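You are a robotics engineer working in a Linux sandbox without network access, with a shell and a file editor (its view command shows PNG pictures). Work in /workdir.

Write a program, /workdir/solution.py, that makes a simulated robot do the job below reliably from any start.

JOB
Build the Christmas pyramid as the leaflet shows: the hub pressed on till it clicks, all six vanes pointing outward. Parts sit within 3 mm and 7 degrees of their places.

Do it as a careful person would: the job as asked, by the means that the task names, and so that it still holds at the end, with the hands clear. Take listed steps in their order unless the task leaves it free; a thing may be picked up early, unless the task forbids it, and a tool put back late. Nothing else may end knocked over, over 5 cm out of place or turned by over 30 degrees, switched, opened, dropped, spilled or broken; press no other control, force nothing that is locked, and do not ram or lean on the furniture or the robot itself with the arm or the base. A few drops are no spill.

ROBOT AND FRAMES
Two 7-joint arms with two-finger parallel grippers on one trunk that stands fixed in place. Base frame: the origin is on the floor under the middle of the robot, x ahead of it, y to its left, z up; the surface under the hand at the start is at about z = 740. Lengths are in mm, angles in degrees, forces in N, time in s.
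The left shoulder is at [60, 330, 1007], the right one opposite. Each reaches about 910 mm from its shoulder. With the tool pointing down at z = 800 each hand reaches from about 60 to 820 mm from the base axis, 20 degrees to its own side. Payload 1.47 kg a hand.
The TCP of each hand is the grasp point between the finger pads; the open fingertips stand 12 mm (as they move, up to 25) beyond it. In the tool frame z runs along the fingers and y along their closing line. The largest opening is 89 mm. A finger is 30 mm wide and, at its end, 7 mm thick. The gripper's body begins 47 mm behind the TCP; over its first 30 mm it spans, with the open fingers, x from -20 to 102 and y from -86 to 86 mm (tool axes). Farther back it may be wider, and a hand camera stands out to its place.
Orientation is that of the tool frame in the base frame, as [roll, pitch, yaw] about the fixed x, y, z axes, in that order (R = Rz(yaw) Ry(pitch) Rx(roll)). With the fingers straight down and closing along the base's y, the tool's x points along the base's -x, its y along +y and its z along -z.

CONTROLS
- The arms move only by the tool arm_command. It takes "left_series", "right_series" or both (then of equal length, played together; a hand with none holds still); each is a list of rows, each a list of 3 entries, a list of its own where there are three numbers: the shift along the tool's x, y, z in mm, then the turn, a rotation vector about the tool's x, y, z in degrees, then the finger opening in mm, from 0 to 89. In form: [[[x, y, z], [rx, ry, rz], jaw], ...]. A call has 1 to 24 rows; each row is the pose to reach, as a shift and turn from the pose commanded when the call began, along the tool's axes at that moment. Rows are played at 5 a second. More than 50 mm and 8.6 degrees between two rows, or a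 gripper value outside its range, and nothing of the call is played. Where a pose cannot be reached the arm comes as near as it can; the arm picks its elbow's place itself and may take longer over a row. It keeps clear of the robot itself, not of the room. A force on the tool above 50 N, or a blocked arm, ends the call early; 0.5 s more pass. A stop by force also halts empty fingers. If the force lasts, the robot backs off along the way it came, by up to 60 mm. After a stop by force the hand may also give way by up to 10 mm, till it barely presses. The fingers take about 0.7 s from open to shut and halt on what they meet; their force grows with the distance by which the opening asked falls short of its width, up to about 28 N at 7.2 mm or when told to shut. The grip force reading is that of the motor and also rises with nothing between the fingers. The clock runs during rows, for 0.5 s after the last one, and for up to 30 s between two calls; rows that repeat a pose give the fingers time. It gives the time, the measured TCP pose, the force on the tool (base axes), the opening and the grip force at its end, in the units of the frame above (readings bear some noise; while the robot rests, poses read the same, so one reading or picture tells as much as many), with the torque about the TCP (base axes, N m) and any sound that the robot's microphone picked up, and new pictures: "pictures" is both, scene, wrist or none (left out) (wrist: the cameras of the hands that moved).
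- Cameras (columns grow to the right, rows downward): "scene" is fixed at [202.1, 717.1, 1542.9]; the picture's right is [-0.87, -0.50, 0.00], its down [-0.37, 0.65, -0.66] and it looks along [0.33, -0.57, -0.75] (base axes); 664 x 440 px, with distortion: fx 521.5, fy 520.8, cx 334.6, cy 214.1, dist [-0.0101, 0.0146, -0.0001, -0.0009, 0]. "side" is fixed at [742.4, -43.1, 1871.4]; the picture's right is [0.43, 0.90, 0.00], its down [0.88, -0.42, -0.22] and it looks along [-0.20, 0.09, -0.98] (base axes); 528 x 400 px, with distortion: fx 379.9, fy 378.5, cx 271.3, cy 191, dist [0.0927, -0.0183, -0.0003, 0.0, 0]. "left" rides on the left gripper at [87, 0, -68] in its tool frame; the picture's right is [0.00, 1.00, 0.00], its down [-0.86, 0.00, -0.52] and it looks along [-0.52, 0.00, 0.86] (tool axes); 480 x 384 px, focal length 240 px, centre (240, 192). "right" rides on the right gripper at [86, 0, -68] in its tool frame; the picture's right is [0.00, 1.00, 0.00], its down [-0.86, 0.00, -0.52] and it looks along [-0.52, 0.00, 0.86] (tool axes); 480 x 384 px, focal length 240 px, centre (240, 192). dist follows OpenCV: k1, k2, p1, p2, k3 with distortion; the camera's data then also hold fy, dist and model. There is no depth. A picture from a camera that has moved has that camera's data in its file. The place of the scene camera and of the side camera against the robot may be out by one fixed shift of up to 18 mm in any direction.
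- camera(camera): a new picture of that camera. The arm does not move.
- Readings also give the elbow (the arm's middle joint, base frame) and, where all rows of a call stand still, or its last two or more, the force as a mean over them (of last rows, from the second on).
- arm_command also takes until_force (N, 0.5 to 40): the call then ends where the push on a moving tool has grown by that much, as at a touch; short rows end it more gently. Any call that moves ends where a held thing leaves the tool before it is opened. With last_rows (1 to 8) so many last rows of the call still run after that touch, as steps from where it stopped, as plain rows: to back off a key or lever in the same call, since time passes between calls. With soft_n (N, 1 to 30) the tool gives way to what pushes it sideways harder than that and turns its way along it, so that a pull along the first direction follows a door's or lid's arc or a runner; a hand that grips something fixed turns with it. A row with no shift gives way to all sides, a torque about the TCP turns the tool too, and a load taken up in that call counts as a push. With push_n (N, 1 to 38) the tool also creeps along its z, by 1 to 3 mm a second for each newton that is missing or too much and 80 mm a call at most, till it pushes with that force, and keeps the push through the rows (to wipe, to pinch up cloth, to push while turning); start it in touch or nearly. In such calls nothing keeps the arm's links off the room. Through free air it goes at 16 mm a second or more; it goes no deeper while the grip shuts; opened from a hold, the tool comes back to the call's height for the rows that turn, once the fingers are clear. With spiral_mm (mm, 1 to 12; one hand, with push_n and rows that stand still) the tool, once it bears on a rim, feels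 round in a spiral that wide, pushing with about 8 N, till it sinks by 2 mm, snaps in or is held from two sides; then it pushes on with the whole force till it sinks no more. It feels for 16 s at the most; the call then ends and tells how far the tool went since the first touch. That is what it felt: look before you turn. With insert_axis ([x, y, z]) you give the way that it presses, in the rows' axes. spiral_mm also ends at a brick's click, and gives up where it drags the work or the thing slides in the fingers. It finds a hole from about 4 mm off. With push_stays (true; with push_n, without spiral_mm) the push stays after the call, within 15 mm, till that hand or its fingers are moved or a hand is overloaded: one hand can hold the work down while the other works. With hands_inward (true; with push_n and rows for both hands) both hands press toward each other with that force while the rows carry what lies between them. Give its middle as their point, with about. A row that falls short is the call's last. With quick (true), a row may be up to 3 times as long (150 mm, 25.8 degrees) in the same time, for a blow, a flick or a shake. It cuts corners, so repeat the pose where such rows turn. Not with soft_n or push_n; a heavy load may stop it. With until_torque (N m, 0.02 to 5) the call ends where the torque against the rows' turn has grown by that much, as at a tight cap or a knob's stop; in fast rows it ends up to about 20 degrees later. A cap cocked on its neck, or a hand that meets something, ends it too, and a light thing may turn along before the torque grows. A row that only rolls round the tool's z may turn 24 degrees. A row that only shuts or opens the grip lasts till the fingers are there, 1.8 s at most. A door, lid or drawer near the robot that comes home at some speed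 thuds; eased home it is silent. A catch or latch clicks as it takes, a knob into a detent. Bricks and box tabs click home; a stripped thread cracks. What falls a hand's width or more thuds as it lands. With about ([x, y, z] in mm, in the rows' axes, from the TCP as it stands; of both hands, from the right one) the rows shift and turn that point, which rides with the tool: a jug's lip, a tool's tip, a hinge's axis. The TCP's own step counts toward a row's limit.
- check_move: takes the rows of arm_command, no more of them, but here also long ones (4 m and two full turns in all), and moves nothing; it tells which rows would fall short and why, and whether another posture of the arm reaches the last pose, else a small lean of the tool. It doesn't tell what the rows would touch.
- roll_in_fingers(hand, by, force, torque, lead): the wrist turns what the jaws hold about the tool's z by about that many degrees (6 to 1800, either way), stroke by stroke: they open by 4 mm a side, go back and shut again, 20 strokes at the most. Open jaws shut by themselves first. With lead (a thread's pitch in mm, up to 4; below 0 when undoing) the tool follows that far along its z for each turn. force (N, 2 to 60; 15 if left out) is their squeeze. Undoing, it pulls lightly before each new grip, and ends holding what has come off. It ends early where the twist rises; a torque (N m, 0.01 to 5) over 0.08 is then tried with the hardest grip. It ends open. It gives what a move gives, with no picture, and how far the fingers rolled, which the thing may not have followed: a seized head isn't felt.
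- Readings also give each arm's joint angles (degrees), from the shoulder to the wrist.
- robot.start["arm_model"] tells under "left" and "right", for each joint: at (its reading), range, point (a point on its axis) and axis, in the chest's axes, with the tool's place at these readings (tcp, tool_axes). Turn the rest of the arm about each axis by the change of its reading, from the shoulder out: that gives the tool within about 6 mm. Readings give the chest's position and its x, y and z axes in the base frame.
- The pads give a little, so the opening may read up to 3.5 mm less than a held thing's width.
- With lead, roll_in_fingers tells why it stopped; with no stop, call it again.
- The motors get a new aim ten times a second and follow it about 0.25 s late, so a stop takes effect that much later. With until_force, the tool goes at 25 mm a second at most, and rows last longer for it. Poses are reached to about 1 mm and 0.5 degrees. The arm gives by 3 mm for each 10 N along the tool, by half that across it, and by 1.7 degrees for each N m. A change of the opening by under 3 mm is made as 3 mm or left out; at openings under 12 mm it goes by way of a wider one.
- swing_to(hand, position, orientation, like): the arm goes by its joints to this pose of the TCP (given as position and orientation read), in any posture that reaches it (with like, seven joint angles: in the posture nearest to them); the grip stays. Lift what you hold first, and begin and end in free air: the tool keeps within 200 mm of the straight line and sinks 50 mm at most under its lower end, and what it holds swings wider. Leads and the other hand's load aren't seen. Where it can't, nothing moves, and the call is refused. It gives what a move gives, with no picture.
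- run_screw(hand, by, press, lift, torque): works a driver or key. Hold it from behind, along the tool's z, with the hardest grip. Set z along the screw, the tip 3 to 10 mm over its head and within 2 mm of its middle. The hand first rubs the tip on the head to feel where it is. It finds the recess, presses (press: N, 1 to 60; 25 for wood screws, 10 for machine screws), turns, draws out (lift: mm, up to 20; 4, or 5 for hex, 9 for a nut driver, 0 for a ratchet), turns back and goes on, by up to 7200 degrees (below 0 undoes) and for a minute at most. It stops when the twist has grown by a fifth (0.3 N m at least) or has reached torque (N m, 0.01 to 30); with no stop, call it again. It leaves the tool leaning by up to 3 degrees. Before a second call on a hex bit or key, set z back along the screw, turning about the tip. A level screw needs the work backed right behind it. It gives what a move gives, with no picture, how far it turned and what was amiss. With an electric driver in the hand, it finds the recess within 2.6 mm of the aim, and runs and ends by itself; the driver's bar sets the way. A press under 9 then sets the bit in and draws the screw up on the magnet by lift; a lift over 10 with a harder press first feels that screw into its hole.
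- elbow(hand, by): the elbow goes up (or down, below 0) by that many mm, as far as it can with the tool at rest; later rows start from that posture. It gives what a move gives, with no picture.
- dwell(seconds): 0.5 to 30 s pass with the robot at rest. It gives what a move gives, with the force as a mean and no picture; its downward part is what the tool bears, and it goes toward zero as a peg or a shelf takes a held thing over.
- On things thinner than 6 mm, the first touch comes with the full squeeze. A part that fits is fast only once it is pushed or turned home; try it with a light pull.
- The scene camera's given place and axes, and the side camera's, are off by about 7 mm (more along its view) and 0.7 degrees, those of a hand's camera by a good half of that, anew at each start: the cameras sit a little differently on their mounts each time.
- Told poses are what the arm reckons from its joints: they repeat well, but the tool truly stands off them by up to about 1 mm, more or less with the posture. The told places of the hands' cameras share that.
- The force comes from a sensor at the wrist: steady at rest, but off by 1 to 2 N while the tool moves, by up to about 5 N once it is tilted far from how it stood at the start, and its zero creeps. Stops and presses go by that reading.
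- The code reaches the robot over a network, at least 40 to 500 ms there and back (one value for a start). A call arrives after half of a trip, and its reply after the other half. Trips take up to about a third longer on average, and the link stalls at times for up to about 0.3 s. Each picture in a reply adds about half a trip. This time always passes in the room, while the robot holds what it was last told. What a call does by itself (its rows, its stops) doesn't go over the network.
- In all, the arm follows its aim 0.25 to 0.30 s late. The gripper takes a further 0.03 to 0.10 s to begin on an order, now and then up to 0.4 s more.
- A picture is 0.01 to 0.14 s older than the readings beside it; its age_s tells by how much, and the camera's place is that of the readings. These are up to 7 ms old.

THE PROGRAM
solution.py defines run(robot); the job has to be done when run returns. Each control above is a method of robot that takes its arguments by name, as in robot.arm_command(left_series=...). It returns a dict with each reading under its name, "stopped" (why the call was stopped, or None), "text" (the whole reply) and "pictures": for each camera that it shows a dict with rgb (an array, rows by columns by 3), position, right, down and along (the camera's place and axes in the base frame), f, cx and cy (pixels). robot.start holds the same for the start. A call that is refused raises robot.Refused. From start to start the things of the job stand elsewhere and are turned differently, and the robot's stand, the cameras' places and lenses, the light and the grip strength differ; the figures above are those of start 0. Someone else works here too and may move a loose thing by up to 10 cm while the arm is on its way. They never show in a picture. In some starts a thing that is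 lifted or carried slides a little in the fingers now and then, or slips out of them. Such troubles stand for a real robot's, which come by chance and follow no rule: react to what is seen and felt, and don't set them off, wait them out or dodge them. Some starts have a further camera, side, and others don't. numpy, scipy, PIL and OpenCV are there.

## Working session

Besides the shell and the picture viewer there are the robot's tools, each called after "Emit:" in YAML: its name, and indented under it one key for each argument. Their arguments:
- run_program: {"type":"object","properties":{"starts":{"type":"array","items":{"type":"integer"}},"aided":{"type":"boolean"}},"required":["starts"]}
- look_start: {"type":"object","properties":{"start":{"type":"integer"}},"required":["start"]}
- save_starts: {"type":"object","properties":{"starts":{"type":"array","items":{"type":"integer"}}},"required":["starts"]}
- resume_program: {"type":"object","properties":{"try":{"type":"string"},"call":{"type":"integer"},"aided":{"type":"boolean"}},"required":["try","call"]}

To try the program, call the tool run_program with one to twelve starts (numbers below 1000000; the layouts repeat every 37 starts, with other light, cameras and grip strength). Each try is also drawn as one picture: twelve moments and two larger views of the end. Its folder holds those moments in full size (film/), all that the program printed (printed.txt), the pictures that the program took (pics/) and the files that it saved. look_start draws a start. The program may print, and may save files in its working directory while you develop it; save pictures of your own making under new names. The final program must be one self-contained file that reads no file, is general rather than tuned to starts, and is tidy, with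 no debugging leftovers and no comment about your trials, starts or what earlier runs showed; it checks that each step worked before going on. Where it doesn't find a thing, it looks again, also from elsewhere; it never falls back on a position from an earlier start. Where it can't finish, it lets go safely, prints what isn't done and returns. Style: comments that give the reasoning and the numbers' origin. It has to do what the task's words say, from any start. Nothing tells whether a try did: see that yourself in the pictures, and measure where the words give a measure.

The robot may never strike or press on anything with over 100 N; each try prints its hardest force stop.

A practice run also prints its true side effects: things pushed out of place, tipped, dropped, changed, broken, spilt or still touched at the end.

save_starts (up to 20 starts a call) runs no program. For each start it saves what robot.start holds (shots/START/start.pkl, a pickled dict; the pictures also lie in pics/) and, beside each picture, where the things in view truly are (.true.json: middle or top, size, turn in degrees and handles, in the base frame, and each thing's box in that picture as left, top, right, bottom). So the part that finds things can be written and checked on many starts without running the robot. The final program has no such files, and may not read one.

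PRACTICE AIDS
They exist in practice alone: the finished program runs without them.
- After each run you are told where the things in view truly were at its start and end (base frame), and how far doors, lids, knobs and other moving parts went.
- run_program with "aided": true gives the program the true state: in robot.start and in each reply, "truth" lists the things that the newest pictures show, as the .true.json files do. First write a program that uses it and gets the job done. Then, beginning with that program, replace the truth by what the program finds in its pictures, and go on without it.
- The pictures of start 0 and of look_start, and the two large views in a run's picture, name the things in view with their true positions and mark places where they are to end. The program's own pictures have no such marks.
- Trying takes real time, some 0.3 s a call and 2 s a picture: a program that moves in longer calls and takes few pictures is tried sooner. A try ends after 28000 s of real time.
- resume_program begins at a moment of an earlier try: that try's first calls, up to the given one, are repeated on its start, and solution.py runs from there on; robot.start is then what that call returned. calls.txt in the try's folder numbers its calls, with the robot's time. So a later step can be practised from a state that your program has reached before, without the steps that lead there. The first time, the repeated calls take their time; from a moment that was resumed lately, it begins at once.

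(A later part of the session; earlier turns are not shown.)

Emit:
run_program:
  starts: [239,240,241,242,243,244,245,246,247,248,249,250]

```text
start 239: the program ran to its end; ended at 3251 s after 1888 calls; force stops 0; side effects: none; picture: runs/041_start239/film.png
truly, at the start (base frame, mm): pyramid base middle [639.0, -103.0, 760.0], turned -92.0 degrees; platter spindle middle [774.0, 213.0, 833.0], turned 117.0 degrees; little fir middle [641.0, 364.0, 770.0], turned 114.0 degrees; little fir middle [702.0, 336.0, 770.0], turned 15.0 degrees; little fir middle [785.0, 63.0, 770.0], turned 15.0 degrees; turned post middle [619.0, 166.0, 822.0], turned -91.0 degrees; turned post middle [617.0, 106.0, 822.0], turned -91.0 degrees; red bridge bar middle [442.0, -68.0, 748.0], turned -109.0 degrees; red candle middle [510.0, 228.0, 781.0], turned -91.0 degrees; red candle middle [509.0, 168.0, 781.0], turned -91.0 degrees; red candle middle [507.0, 108.0, 781.0], turned -91.0 degrees; red candle middle [565.0, 227.0, 781.0], turned -91.0 degrees; wooden vane middle [625.0, -353.0, 768.0], turned -86.0 degrees; wooden vane middle [690.0, -349.0, 768.0], turned -86.0 degrees; wooden vane middle [815.0, -452.0, 749.0], turned -107.0 degrees; wooden vane middle [557.0, -488.0, 749.0], turned -94.0 degrees
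truly, at the end (base frame, mm): pyramid base middle [639.0, -103.0, 760.0], turned -92.0 degrees; platter spindle middle [639.0, -102.0, 839.0], turned 92.0 degrees; little fir middle [623.0, -131.0, 801.0], turned 26.0 degrees; little fir middle [622.0, -74.0, 801.0], turned -145.0 degrees; little fir middle [672.0, -102.0, 801.0], turned 94.0 degrees; turned post middle [637.0, -177.0, 824.0], turned -137.0 degrees; turned post middle [641.0, -29.0, 824.0], turned -102.0 degrees; red bridge bar middle [640.0, -102.0, 892.0], turned -92.0 degrees; red candle middle [573.0, -165.0, 802.0], turned -117.0 degrees; red candle middle [577.0, -37.0, 802.0], turned 76.0 degrees; red candle middle [701.0, -168.0, 802.0], turned 15.0 degrees; red candle middle [705.0, -41.0, 802.0], turned -39.0 degrees; wooden vane middle [640.0, -163.0, 956.0], turned -89.0 degrees; wooden vane middle [691.0, -70.0, 956.0], turned 31.0 degrees; wooden vane middle [637.0, -41.0, 956.0], turned 91.0 degrees; wooden vane middle [585.0, -72.0, 956.0], turned 151.0 degrees
Trying again: the spindle is not to be found.
Trying again: the spindle is not to be found.
Trying again: the spindle is not to be found.
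Trying again: the spindle is not to be found.
Trying again: the spindle is not to be found.
Trying again: the spindle is not to be found.
Trying again: the spindle is not to be found.
Trying again: the spindle is not to be found.
Trying again: the spindle is not to be found.
Trying again: the spindle is not to be found.
Trying again: the spindle is not to be found.
Trying again: the spindle is not to be found.
Trying again: the spindle is not to be found.
Trying again: the spindle is not to be found.
Trying again: the spindle is not to be found.
Trying again: the spindle is not to be found.
Trying again: the spindle is not to be found.
Trying again: the spindle is not to be found.
Trying again: the spindle is not to be found.
The pyramid is built.

start 240: the program ran to its end; ended at 1575 s after 1140 calls; force stops 0; side effects: none; picture: runs/041_start240/film.png
truly, at the start (base frame, mm): pyramid base middle [678.0, 76.0, 760.0], turned 109.0 degrees; platter spindle middle [772.0, 274.0, 833.0], turned -171.0 degrees; little fir middle [577.0, 452.0, 770.0], turned 102.0 degrees; little fir middle [445.0, 431.0, 770.0], turned -35.0 degrees; little fir middle [443.0, 175.0, 770.0], turned 146.0 degrees; turned post middle [623.0, 310.0, 822.0], turned -90.0 degrees; turned post middle [623.0, 250.0, 822.0], turned -90.0 degrees; red bridge bar middle [493.0, 2.0, 748.0], turned -69.0 degrees; red candle middle [513.0, 370.0, 781.0], turned -90.0 degrees; red candle middle [513.0, 310.0, 781.0], turned -90.0 degrees; red candle middle [513.0, 250.0, 781.0], turned -90.0 degrees; red candle middle [568.0, 370.0, 781.0], turned -90.0 degrees; wooden vane middle [612.0, -74.0, 749.0], turned -7.0 degrees; wooden vane middle [885.0, -247.0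, 749.0], turned -44.0 degrees; wooden vane middle [783.0, -123.0, 749.0], turned -109.0 degrees; wooden vane middle [525.0, -291.0, 750.0], turned -83.0 degrees
truly, at the end (base frame, mm): pyramid base middle [649.0, 84.0, 760.0], turned 115.0 degrees; platter spindle middle [650.0, 84.0, 839.0], turned -121.0 degrees; little fir middle [678.0, 100.0, 801.0], turned -132.0 degrees; little fir middle [621.0, 101.0, 801.0], turned 97.0 degrees; little fir middle [649.0, 51.0, 801.0], turned 90.0 degrees; turned post middle [618.0, 151.0, 824.0], turned -106.0 degrees; turned post middle [681.0, 17.0, 824.0], turned -102.0 degrees; red bridge bar middle [650.0, 85.0, 892.0], turned -65.0 degrees; red candle middle [564.0, 114.0, 802.0], turned -160.0 degrees; red candle middle [735.0, 54.0, 802.0], turned -21.0 degrees; red candle middle [619.0, -1.0, 802.0], turned 135.0 degrees; red candle middle [680.0, 169.0, 802.0], turned -97.0 degrees; wooden vane middle [682.0, 32.0, 956.0], turned -58.0 degrees; wooden vane middle [618.0, 136.0, 956.0], turned 122.0 degrees; wooden vane middle [589.0, 82.0, 956.0], turned -178.0 degrees; wooden vane middle [622.0, 30.0, 956.0], turned -118.0 degrees
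Trying again: the bar has slid in the fingers.
The pyramid is built.

start 241: the program ran to its end; ended at 1402 s after 1045 calls; force stops 0; side effects: none; picture: runs/041_start241/film.png
truly, at the start (base frame, mm): pyramid base middle [669.0, -7.0, 760.0], turned -2.0 degrees; platter spindle middle [669.0, 228.0, 838.0], turned -87.0 degrees; little fir middle [514.0, 41.0, 770.0], turned 25.0 degrees; little fir middle [546.0, 355.0, 770.0], turned 58.0 degrees; little fir middle [767.0, 153.0, 770.0], turned -153.0 degrees; turned post middle [582.0, 223.0, 822.0], turned -87.0 degrees; turned post middle [585.0, 163.0, 822.0], turned -87.0 degrees; red bridge bar middle [474.0, -96.0, 748.0], turned 109.0 degrees; red candle middle [469.0, 277.0, 781.0], turned -87.0 degrees; red candle middle [472.0, 217.0, 781.0], turned -87.0 degrees; red candle middle [475.0, 157.0, 781.0], turned -87.0 degrees; red candle middle [524.0, 280.0, 781.0], turned -87.0 degrees; wooden vane middle [603.0, -257.0, 768.0], turned -90.0 degrees; wooden vane middle [775.0, -410.0, 760.0], turned 157.0 degrees; wooden vane middle [727.0, -166.0, 760.0], turned -100.0 degrees; wooden vane middle [529.0, -340.0, 749.0], turned -72.0 degrees
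truly, at the end (base frame, mm): pyramid base middle [669.0, -7.0, 760.0], turned -2.0 degrees; platter spindle middle [669.0, -7.0, 839.0], turned -126.0 degrees; little fir middle [699.0, 7.0, 801.0], turned -163.0 degrees; little fir middle [643.0, 13.0, 801.0], turned -145.0 degrees; little fir middle [666.0, -39.0, 801.0], turned -156.0 degrees; turned post middle [743.0, -9.0, 824.0], turned 145.0 degrees; turned post middle [596.0, -4.0, 824.0], turned -104.0 degrees; red bridge bar middle [670.0, -7.0, 892.0], turned -2.0 degrees; red candle middle [603.0, -68.0, 802.0], turned 0.0 degrees; red candle middle [608.0, 60.0, 802.0], turned 142.0 degrees; red candle middle [731.0, -72.0, 802.0], turned 178.0 degrees; red candle middle [736.0, 55.0, 802.0], turned 123.0 degrees; wooden vane middle [730.0, -14.0, 956.0], turned -6.0 degrees; wooden vane middle [634.0, -57.0, 956.0], turned -126.0 degrees; wooden vane middle [705.0, 42.0, 956.0], turned 54.0 degrees; wooden vane middle [645.0, 49.0, 956.0], turned 114.0 degrees
The pyramid is built.

start 242: the program ran to its end; ended at 1752 s after 1066 calls; force stops 0; side effects: none; picture: runs/041_start242/film.png
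truly, at the start (base frame, mm): pyramid base middle [469.0, 47.0, 760.0], turned -90.0 degrees; platter spindle middle [559.0, 324.0, 838.0], turned -88.0 degrees; little fir middle [660.0, 275.0, 770.0], turned 62.0 degrees; little fir middle [580.0, 184.0, 770.0], turned -79.0 degrees; little fir middle [358.0, 473.0, 770.0], turned 38.0 degrees; turned post middle [472.0, 321.0, 822.0], turned -88.0 degrees; turned post middle [475.0, 261.0, 822.0], turned -88.0 degrees; red bridge bar middle [298.0, 74.0, 748.0], turned -69.0 degrees; red candle middle [360.0, 376.0, 781.0], turned -88.0 degrees; red candle middle [362.0, 316.0, 781.0], turned -88.0 degrees; red candle middle [365.0, 256.0, 781.0], turned -88.0 degrees; red candle middle [415.0, 379.0, 781.0], turned -88.0 degrees; wooden vane middle [662.0, -262.0, 749.0], turned 10.0 degrees; wooden vane middle [630.0, -118.0, 749.0], turned -68.0 degrees; wooden vane middle [468.0, -132.0, 760.0], turned -85.0 degrees; wooden vane middle [371.0, -334.0, 749.0], turned -62.0 degrees
truly, at the end (base frame, mm): pyramid base middle [469.0, 47.0, 760.0], turned -90.0 degrees; platter spindle middle [469.0, 47.0, 839.0], turned -152.0 degrees; little fir middle [452.0, 19.0, 801.0], turned -40.0 degrees; little fir middle [502.0, 46.0, 801.0], turned -23.0 degrees; little fir middle [453.0, 76.0, 801.0], turned 120.0 degrees; turned post middle [469.0, 121.0, 824.0], turned -61.0 degrees; turned post middle [469.0, -27.0, 824.0], turned -135.0 degrees; red bridge bar middle [469.0, 46.0, 892.0], turned -90.0 degrees; red candle middle [405.0, -17.0, 802.0], turned 121.0 degrees; red candle middle [532.0, 111.0, 802.0], turned 52.0 degrees; red candle middle [533.0, -17.0, 802.0], turned 154.0 degrees; red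 candle middle [405.0, 111.0, 802.0], turned 110.0 degrees; wooden vane middle [478.0, 107.0, 956.0], turned 81.0 degrees; wooden vane middle [422.0, 85.0, 956.0], turned 141.0 degrees; wooden vane middle [517.0, 8.0, 956.0], turned -39.0 degrees; wooden vane middle [412.0, 25.0, 956.0], turned -159.0 degrees
Trying again: the left arm was stopped on its way: stopped (left hand): the held thing left the tool; the commanded pose is now the measured one.
The pyramid is built.

start 243: the program ran to its end; ended at 2300 s after 1230 calls; force stops 0; side effects: none; picture: runs/041_start243/film.png
truly, at the start (base frame, mm): pyramid base middle [588.0, 0.0, 760.0], turned -90.0 degrees; platter spindle middle [714.0, 177.0, 833.0], turned -80.0 degrees; little fir middle [493.0, 421.0, 770.0], turned 15.0 degrees; little fir middle [571.0, 402.0, 770.0], turned -90.0 degrees; little fir middle [383.0, 318.0, 770.0], turned 121.0 degrees; turned post middle [573.0, 265.0, 822.0], turned -86.0 degrees; turned post middle [577.0, 205.0, 822.0], turned -86.0 degrees; red bridge bar middle [428.0, 62.0, 748.0], turned 65.0 degrees; red candle middle [460.0, 318.0, 781.0], turned -86.0 degrees; red candle middle [464.0, 258.0, 781.0], turned -86.0 degrees; red candle middle [467.0, 198.0, 781.0], turned -86.0 degrees; red candle middle [515.0, 321.0, 781.0], turned -86.0 degrees; wooden vane middle [423.0, -75.0, 749.0], turned 27.0 degrees; wooden vane middle [399.0, -297.0, 749.0], turned -71.0 degrees; wooden vane middle [786.0, -216.0, 749.0], turned -104.0 degrees; wooden vane middle [595.0, -407.0, 760.0], turned 38.0 degrees
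truly, at the end (base frame, mm): pyramid base middle [588.0, 0.0, 760.0], turned -90.0 degrees; platter spindle middle [588.0, 0.0, 839.0], turned -31.0 degrees; little fir middle [573.0, 29.0, 801.0], turned -132.0 degrees; little fir middle [621.0, 0.0, 801.0], turned -6.0 degrees; little fir middle [571.0, -28.0, 801.0], turned -24.0 degrees; turned post middle [588.0, -74.0, 824.0], turned -171.0 degrees; turned post middle [588.0, 74.0, 824.0], turned -91.0 degrees; red bridge bar middle [589.0, 0.0, 892.0], turned 90.0 degrees; red candle middle [524.0, -64.0, 802.0], turned 122.0 degrees; red candle middle [524.0, 64.0, 802.0], turned 170.0 degrees; red candle middle [652.0, -64.0, 802.0], turned 26.0 degrees; red candle middle [652.0, 64.0, 802.0], turned -74.0 degrees; wooden vane middle [586.0, -61.0, 956.0], turned -93.0 degrees; wooden vane middle [591.0, 61.0, 956.0], turned 87.0 degrees; wooden vane middle [534.0, -28.0, 956.0], turned -153.0 degrees; wooden vane middle [643.0, 28.0, 956.0], turned 27.0 degrees
Trying again: the vane has slid in the fingers.
Trying again: the vane has slid in the fingers.
Trying again: the right arm was stopped on its way: stopped (right hand): the held thing left the tool; the commanded pose is now the measured one.
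The pyramid is built.

start 244: the program ran to its end; ended at 6596 s after 3227 calls; force stops 0; side effects: none; picture: runs/041_start244/film.png
truly, at the start (base frame, mm): pyramid base middle [491.0, -101.0, 760.0], turned 140.0 degrees; platter spindle middle [546.0, 166.0, 838.0], turned -92.0 degrees; little fir middle [271.0, 209.0, 770.0], turned 22.0 degrees; little fir middle [224.0, -66.0, 770.0], turned -60.0 degrees; little fir middle [394.0, 351.0, 770.0], turned 9.0 degrees; turned post middle [459.0, 169.0, 822.0], turned -92.0 degrees; turned post middle [457.0, 109.0, 822.0], turned -92.0 degrees; red bridge bar middle [311.0, -47.0, 748.0], turned -100.0 degrees; red candle middle [351.0, 232.0, 781.0], turned -92.0 degrees; red candle middle [349.0, 172.0, 781.0], turned -92.0 degrees; red candle middle [347.0, 112.0, 781.0], turned -92.0 degrees; red candle middle [406.0, 230.0, 781.0], turned -92.0 degrees; wooden vane middle [703.0, -366.0, 749.0], turned -29.0 degrees; wooden vane middle [266.0, -384.0, 749.0], turned -51.0 degrees; wooden vane middle [533.0, -307.0, 768.0], turned -90.0 degrees; wooden vane middle [403.0, -437.0, 768.0], turned -90.0 degrees
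truly, at the end (base frame, mm): pyramid base middle [491.0, -101.0, 760.0], turned 140.0 degrees; platter spindle middle [492.0, -101.0, 839.0], turned 27.0 degrees; little fir middle [506.0, -130.0, 801.0], turned -75.0 degrees; little fir middle [509.0, -73.0, 801.0], turned 40.0 degrees; little fir middle [458.0, -99.0, 801.0], turned 174.0 degrees; turned post middle [434.0, -53.0, 824.0], turned -47.0 degrees; turned post middle [548.0, -148.0, 824.0], turned -112.0 degrees; red bridge bar middle [492.0, -101.0, 892.0], turned 140.0 degrees; red candle middle [401.0, -109.0, 802.0], turned 165.0 degrees; red candle middle [483.0, -11.0, 802.0], turned -53.0 degrees; red candle middle [499.0, -191.0, 802.0], turned 151.0 degrees; red candle middle [581.0, -93.0, 802.0], turned -11.0 degrees; wooden vane middle [487.0, -41.0, 956.0], turned 95.0 degrees; wooden vane middle [489.0, 155.0, 770.0], turned 97.0 degrees; wooden vane middle [548.0, -127.0, 955.0], turned -25.0 degrees; wooden vane middle [542.0, -66.0, 956.0], turned 35.0 degrees
Trying again: the hub is not where it was.
Trying again: the right arm was stopped on its way: stopped (right hand): the held thing left the tool; the commanded pose is now the measured one.
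Trying again: the vane does not find its hole.
Trying again: the vane has slid in the fingers.
Trying again: the vane is not to be found.
Trying again: the vane is not to be found.
Trying again: the vane is not where it was.
Trying again: the vane is not to be found.
Trying again: the vane is not to be found.
Trying again: the vane is not to be found.
Trying again: the vane is not to be found.
Trying again: the vane is not to be found.
Trying again: the vane is not to be found.
Trying again: the vane is not to be found.
Trying again: the vane is not to be found.
Trying again: the vane is not to be found.
Trying again: the vane is not to be found.
Trying again: the vane is not to be found.
Trying again: the vane is not to be found.
Trying again: the vane is not to be found.
Trying again: the vane is not to be found.
Trying again: the vane is not to be found.
Trying again: the vane is not to be found.
Trying again: the vane is not to be found.
Trying again: the vane is not to be found.
Trying again: the vane is not to be found.
Trying again: the vane is not where it was.
Trying again: the vane is not to be found.
Trying again: the vane is not to be found.
Trying again: the vane is not to be found.
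Trying again: the vane is not to be found.
Trying again: the vane is not where it was.
Trying again: the vane is not to be found.
Trying again: the vane is not to be found.
Trying again: the vane is not to be found.
Trying again: the vane is not to be found.
Trying again: the vane is not to be found.
Trying again: the vane is not to be found.
Trying again: the vane is not to be found.
Trying again: the vane is not to be found.
Trying again: the vane is not to be found.
Trying again: the vane is not to be found.
Trying again: the vane is not to be found.
Trying again: the vane is not to be found.
Trying again: the vane is not to be found.
Not done: vane

start 245: the program ran to its end; ended at 1740 s after 1299 calls; force stops 0; side effects: none; picture: runs/041_start245/film.png
truly, at the start (base frame, mm): pyramid base middle [650.0, -80.0, 760.0], turned 73.0 degrees; platter spindle middle [571.0, 362.0, 833.0], turned 148.0 degrees; little fir middle [392.0, 120.0, 770.0], turned 125.0 degrees; little fir middle [430.0, 326.0, 770.0], turned -98.0 degrees; little fir middle [681.0, 292.0, 751.0], turned 175.0 degrees; turned post middle [573.0, 160.0, 822.0], turned -90.0 degrees; turned post middle [573.0, 100.0, 822.0], turned -90.0 degrees; red bridge bar middle [416.0, -42.0, 748.0], turned 106.0 degrees; red candle middle [463.0, 220.0, 781.0], turned -90.0 degrees; red candle middle [463.0, 160.0, 781.0], turned -90.0 degrees; red candle middle [463.0, 100.0, 781.0], turned -90.0 degrees; red candle middle [518.0, 220.0, 781.0], turned -90.0 degrees; wooden vane middle [683.0, -228.0, 749.0], turned -6.0 degrees; wooden vane middle [460.0, -370.0, 749.0], turned -141.0 degrees; wooden vane middle [628.0, -505.0, 760.0], turned 118.0 degrees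; wooden vane middle [802.0, -517.0, 749.0], turned -71.0 degrees
truly, at the end (base frame, mm): pyramid base middle [650.0, -80.0, 760.0], turned 73.0 degrees; platter spindle middle [650.0, -80.0, 839.0], turned -47.0 degrees; little fir middle [682.0, -89.0, 801.0], turned 62.0 degrees; little fir middle [643.0, -48.0, 801.0], turned -2.0 degrees; little fir middle [626.0, -102.0, 801.0], turned 99.0 degrees; turned post middle [629.0, -151.0, 824.0], turned -107.0 degrees; turned post middle [672.0, -9.0, 824.0], turned -117.0 degrees; red bridge bar middle [651.0, -79.0, 892.0], turned 73.0 degrees; red candle middle [570.0, -123.0, 802.0], turned -117.0 degrees; red candle middle [607.0, 0.0, 802.0], turned 54.0 degrees; red candle middle [693.0, -159.0, 802.0], turned 178.0 degrees; red candle middle [730.0, -37.0, 802.0], turned -55.0 degrees; wooden vane middle [591.0, -94.0, 956.0], turned -166.0 degrees; wooden vane middle [693.0, -124.0, 956.0], turned -46.0 degrees; wooden vane middle [668.0, -21.0, 956.0], turned 74.0 degrees; wooden vane middle [633.0, -138.0, 956.0], turned -106.0 degrees
Trying again: the vane has slid in the fingers.
Trying again: the vane has slid in the fingers.
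Trying again: the vane has slid in the fingers.
Trying again: the vane has slid in the fingers.
Trying again: the vane has slid in the fingers.
Trying again: the vane is not where it was.
The pyramid is built.

start 246: the program ran to its end; ended at 1886 s after 1098 calls; force stops 0; side effects: none; picture: runs/041_start246/film.png
truly, at the start (base frame, mm): pyramid base middle [608.0, 7.0, 760.0], turned -179.0 degrees; platter spindle middle [482.0, 400.0, 833.0], turned -77.0 degrees; little fir middle [455.0, 33.0, 770.0], turned 127.0 degrees; little fir middle [689.0, 217.0, 770.0], turned 72.0 degrees; little fir middle [463.0, -20.0, 770.0], turned -96.0 degrees; turned post middle [523.0, 210.0, 822.0], turned -90.0 degrees; turned post middle [523.0, 150.0, 822.0], turned -90.0 degrees; red bridge bar middle [356.0, -45.0, 748.0], turned -97.0 degrees; red candle middle [413.0, 270.0, 781.0], turned -90.0 degrees; red candle middle [413.0, 210.0, 781.0], turned -90.0 degrees; red candle middle [413.0, 150.0, 781.0], turned -90.0 degrees; red candle middle [468.0, 270.0, 781.0], turned -90.0 degrees; wooden vane middle [428.0, -482.0, 749.0], turned -104.0 degrees; wooden vane middle [614.0, -168.0, 749.0], turned -170.0 degrees; wooden vane middle [746.0, -421.0, 749.0], turned -166.0 degrees; wooden vane middle [408.0, -112.0, 749.0], turned 78.0 degrees
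truly, at the end (base frame, mm): pyramid base middle [608.0, 7.0, 760.0], turned -179.0 degrees; platter spindle middle [608.0, 7.0, 839.0], turned 120.0 degrees; little fir middle [636.0, 23.0, 801.0], turned 169.0 degrees; little fir middle [580.0, 23.0, 801.0], turned 85.0 degrees; little fir middle [608.0, -26.0, 801.0], turned 160.0 degrees; turned post middle [534.0, 5.0, 824.0], turned -110.0 degrees; turned post middle [682.0, 8.0, 824.0], turned 16.0 degrees; red bridge bar middle [608.0, 7.0, 892.0], turned -179.0 degrees; red candle middle [673.0, -56.0, 802.0], turned -137.0 degrees; red candle middle [542.0, 69.0, 802.0], turned 49.0 degrees; red candle middle [545.0, -59.0, 802.0], turned 176.0 degrees; red candle middle [671.0, 72.0, 802.0], turned 31.0 degrees; wooden vane middle [546.0, 8.0, 956.0], turned 178.0 degrees; wooden vane middle [576.0, -46.0, 956.0], turned -122.0 degrees; wooden vane middle [640.0, 59.0, 956.0], turned 58.0 degrees; wooden vane middle [637.0, -48.0, 956.0], turned -62.0 degrees
The pyramid is built.

start 247: the program ran to its end; ended at 1657 s after 1143 calls; force stops 0; side effects: none; picture: runs/041_start247/film.png
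truly, at the start (base frame, mm): pyramid base middle [451.0, -70.0, 760.0], turned 13.0 degrees; platter spindle middle [678.0, 168.0, 825.0], turned -115.0 degrees; little fir middle [263.0, 114.0, 770.0], turned 11.0 degrees; little fir middle [629.0, -52.0, 770.0], turned 123.0 degrees; little fir middle [288.0, 207.0, 751.0], turned -88.0 degrees; turned post middle [480.0, 150.0, 822.0], turned -90.0 degrees; turned post middle [481.0, 90.0, 822.0], turned -90.0 degrees; red bridge bar middle [286.0, -88.0, 748.0], turned 96.0 degrees; red candle middle [370.0, 209.0, 781.0], turned -90.0 degrees; red candle middle [370.0, 149.0, 781.0], turned -90.0 degrees; red candle middle [371.0, 89.0, 781.0], turned -90.0 degrees; red candle middle [425.0, 210.0, 781.0], turned -90.0 degrees; wooden vane middle [406.0, -239.0, 749.0], turned 146.0 degrees; wooden vane middle [643.0, -552.0, 761.0], turned 119.0 degrees; wooden vane middle [342.0, -325.0, 749.0], turned 1.0 degrees; wooden vane middle [351.0, -437.0, 749.0], turned -5.0 degrees
truly, at the end (base frame, mm): pyramid base middle [451.0, -70.0, 760.0], turned 13.0 degrees; platter spindle middle [451.0, -70.0, 839.0], turned 134.0 degrees; little fir middle [475.0, -47.0, 801.0], turned -30.0 degrees; little fir middle [459.0, -102.0, 801.0], turned 172.0 degrees; little fir middle [420.0, -61.0, 801.0], turned -51.0 degrees; turned post middle [523.0, -54.0, 824.0], turned -125.0 degrees; turned post middle [379.0, -86.0, 824.0], turned -118.0 degrees; red bridge bar middle [452.0, -71.0, 892.0], turned 13.0 degrees; red candle middle [375.0, -22.0, 802.0], turned 1.0 degrees; red candle middle [499.0, 6.0, 802.0], turned -9.0 degrees; red candle middle [527.0, -118.0, 802.0], turned -121.0 degrees; red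 candle middle [403.0, -147.0, 802.0], turned -119.0 degrees; wooden vane middle [409.0, -26.0, 956.0], turned 134.0 degrees; wooden vane middle [511.0, -56.0, 956.0], turned 14.0 degrees; wooden vane middle [494.0, -114.0, 956.0], turned -46.0 degrees; wooden vane middle [434.0, -129.0, 956.0], turned -106.0 degrees
The pyramid is built.

start 248: the program ran to its end; ended at 1577 s after 1163 calls; force stops 0; side effects: none; picture: runs/041_start248/film.png
truly, at the start (base frame, mm): pyramid base middle [673.0, 0.0, 760.0], turned 175.0 degrees; platter spindle middle [649.0, 238.0, 838.0], turned -84.0 degrees; little fir middle [373.0, 48.0, 770.0], turned 167.0 degrees; little fir middle [470.0, 50.0, 770.0], turned 6.0 degrees; little fir middle [417.0, 360.0, 751.0], turned 8.0 degrees; turned post middle [563.0, 229.0, 822.0], turned -84.0 degrees; turned post middle [570.0, 169.0, 822.0], turned -84.0 degrees; red bridge bar middle [440.0, -99.0, 748.0], turned -120.0 degrees; red candle middle [447.0, 276.0, 781.0], turned -84.0 degrees; red candle middle [454.0, 217.0, 781.0], turned -84.0 degrees; red candle middle [460.0, 157.0, 781.0], turned -84.0 degrees; red candle middle [502.0, 282.0, 781.0], turned -84.0 degrees; wooden vane middle [725.0, -187.0, 749.0], turned -91.0 degrees; wooden vane middle [438.0, -235.0, 749.0], turned 5.0 degrees; wooden vane middle [520.0, -38.0, 749.0], turned 84.0 degrees; wooden vane middle [774.0, -430.0, 749.0], turned -141.0 degrees
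truly, at the end (base frame, mm): pyramid base middle [673.0, 0.0, 760.0], turned 175.0 degrees; platter spindle middle [673.0, 0.0, 839.0], turned 175.0 degrees; little fir middle [676.0, 32.0, 801.0], turned -84.0 degrees; little fir middle [700.0, -19.0, 801.0], turned -108.0 degrees; little fir middle [643.0, -14.0, 801.0], turned -166.0 degrees; turned post middle [599.0, 7.0, 824.0], turned -111.0 degrees; turned post middle [747.0, -7.0, 824.0], turned 150.0 degrees; red bridge bar middle [673.0, 0.0, 892.0], turned 175.0 degrees; red candle middle [616.0, 70.0, 802.0], turned 119.0 degrees; red candle middle [604.0, -58.0, 802.0], turned 58.0 degrees; red candle middle [731.0, -70.0, 802.0], turned -168.0 degrees; red candle middle [743.0, 57.0, 802.0], turned 122.0 degrees; wooden vane middle [611.0, 2.0, 956.0], turned 176.0 degrees; wooden vane middle [700.0, -56.0, 956.0], turned -64.0 degrees; wooden vane middle [707.0, 50.0, 956.0], turned 56.0 degrees; wooden vane middle [639.0, -52.0, 955.0], turned -124.0 degrees
The pyramid is built.

start 249: the program ran to its end; ended at 1832 s after 1158 calls; force stops 0; side effects: none; picture: runs/041_start249/film.png
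truly, at the start (base frame, mm): pyramid base middle [497.0, -35.0, 760.0], turned -91.0 degrees; platter spindle middle [536.0, 306.0, 833.0], turned -123.0 degrees; little fir middle [356.0, 350.0, 770.0], turned -58.0 degrees; little fir middle [332.0, 74.0, 770.0], turned 31.0 degrees; little fir middle [633.0, -72.0, 770.0], turned -26.0 degrees; turned post middle [473.0, 210.0, 822.0], turned -90.0 degrees; turned post middle [473.0, 150.0, 822.0], turned -90.0 degrees; red bridge bar middle [329.0, -75.0, 748.0], turned -87.0 degrees; red candle middle [363.0, 270.0, 781.0], turned -90.0 degrees; red candle middle [363.0, 210.0, 781.0], turned -90.0 degrees; red candle middle [363.0, 150.0, 781.0], turned -90.0 degrees; red candle middle [418.0, 270.0, 781.0], turned -90.0 degrees; wooden vane middle [424.0, -200.0, 760.0], turned -148.0 degrees; wooden vane middle [518.0, -257.0, 768.0], turned -90.0 degrees; wooden vane middle [629.0, -453.0, 749.0], turned -110.0 degrees; wooden vane middle [396.0, -407.0, 749.0], turned 63.0 degrees
truly, at the end (base frame, mm): pyramid base middle [497.0, -35.0, 760.0], turned -91.0 degrees; platter spindle middle [497.0, -35.0, 839.0], turned -150.0 degrees; little fir middle [481.0, -64.0, 801.0], turned 163.0 degrees; little fir middle [530.0, -35.0, 801.0], turned -26.0 degrees; little fir middle [481.0, -7.0, 801.0], turned -20.0 degrees; turned post middle [495.0, -109.0, 824.0], turned -175.0 degrees; turned post middle [499.0, 39.0, 824.0], turned -109.0 degrees; red bridge bar middle [497.0, -35.0, 892.0], turned -92.0 degrees; red candle middle [435.0, 31.0, 802.0], turned 82.0 degrees; red candle middle [560.0, -101.0, 802.0], turned -76.0 degrees; red candle middle [563.0, 27.0, 802.0], turned -87.0 degrees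; red candle middle [432.0, -97.0, 802.0], turned -124.0 degrees; wooden vane middle [549.0, -69.0, 956.0], turned -34.0 degrees; wooden vane middle [552.0, -8.0, 956.0], turned 26.0 degrees; wooden vane middle [446.0, -2.0, 956.0], turned 146.0 degrees; wooden vane middle [443.0, -62.0, 956.0], turned -154.0 degrees
Trying again: the spindle is not where it was.
Trying again: the vane has slipped out of the fingers.
The pyramid is built.

start 250: the program ran to its end; ended at 1727 s after 1074 calls; force stops 0; side effects: none; picture: runs/041_start250/film.png
truly, at the start (base frame, mm): pyramid base middle [693.0, -92.0, 760.0], turned -2.0 degrees; platter spindle middle [735.0, 365.0, 833.0], turned 135.0 degrees; little fir middle [828.0, -16.0, 770.0], turned -24.0 degrees; little fir middle [642.0, 35.0, 770.0], turned 109.0 degrees; little fir middle [585.0, 87.0, 770.0], turned -58.0 degrees; turned post middle [669.0, 254.0, 822.0], turned -101.0 degrees; turned post middle [657.0, 195.0, 822.0], turned -101.0 degrees; red bridge bar middle [520.0, -69.0, 748.0], turned -92.0 degrees; red candle middle [573.0, 334.0, 781.0], turned -101.0 degrees; red candle middle [561.0, 275.0, 781.0], turned -101.0 degrees; red candle middle [549.0, 217.0, 781.0], turned -101.0 degrees; red candle middle [626.0, 324.0, 781.0], turned -101.0 degrees; wooden vane middle [494.0, -288.0, 749.0], turned 163.0 degrees; wooden vane middle [880.0, -299.0, 749.0], turned 106.0 degrees; wooden vane middle [827.0, -149.0, 749.0], turned 77.0 degrees; wooden vane middle [644.0, -404.0, 768.0], turned -87.0 degrees
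truly, at the end (base frame, mm): pyramid base middle [693.0, -92.0, 760.0], turned -2.0 degrees; platter spindle middle [693.0, -92.0, 839.0], turned 179.0 degrees; little fir middle [664.0, -108.0, 801.0], turned 37.0 degrees; little fir middle [721.0, -109.0, 801.0], turned 104.0 degrees; little fir middle [693.0, -59.0, 801.0], turned -66.0 degrees; turned post middle [619.0, -90.0, 824.0], turned -49.0 degrees; turned post middle [767.0, -94.0, 824.0], turned 180.0 degrees; red bridge bar middle [693.0, -92.0, 892.0], turned 178.0 degrees; red candle middle [627.0, -154.0, 802.0], turned 47.0 degrees; red candle middle [759.0, -30.0, 802.0], turned -9.0 degrees; red candle middle [755.0, -158.0, 802.0], turned -125.0 degrees; red candle middle [631.0, -26.0, 802.0], turned 94.0 degrees; wooden vane middle [661.0, -40.0, 956.0], turned 121.0 degrees; wooden vane middle [632.0, -92.0, 956.0], turned -179.0 degrees; wooden vane middle [663.0, -145.0, 956.0], turned -119.0 degrees; wooden vane middle [724.0, -145.0, 956.0], turned -59.0 degrees
The pyramid is built.
```

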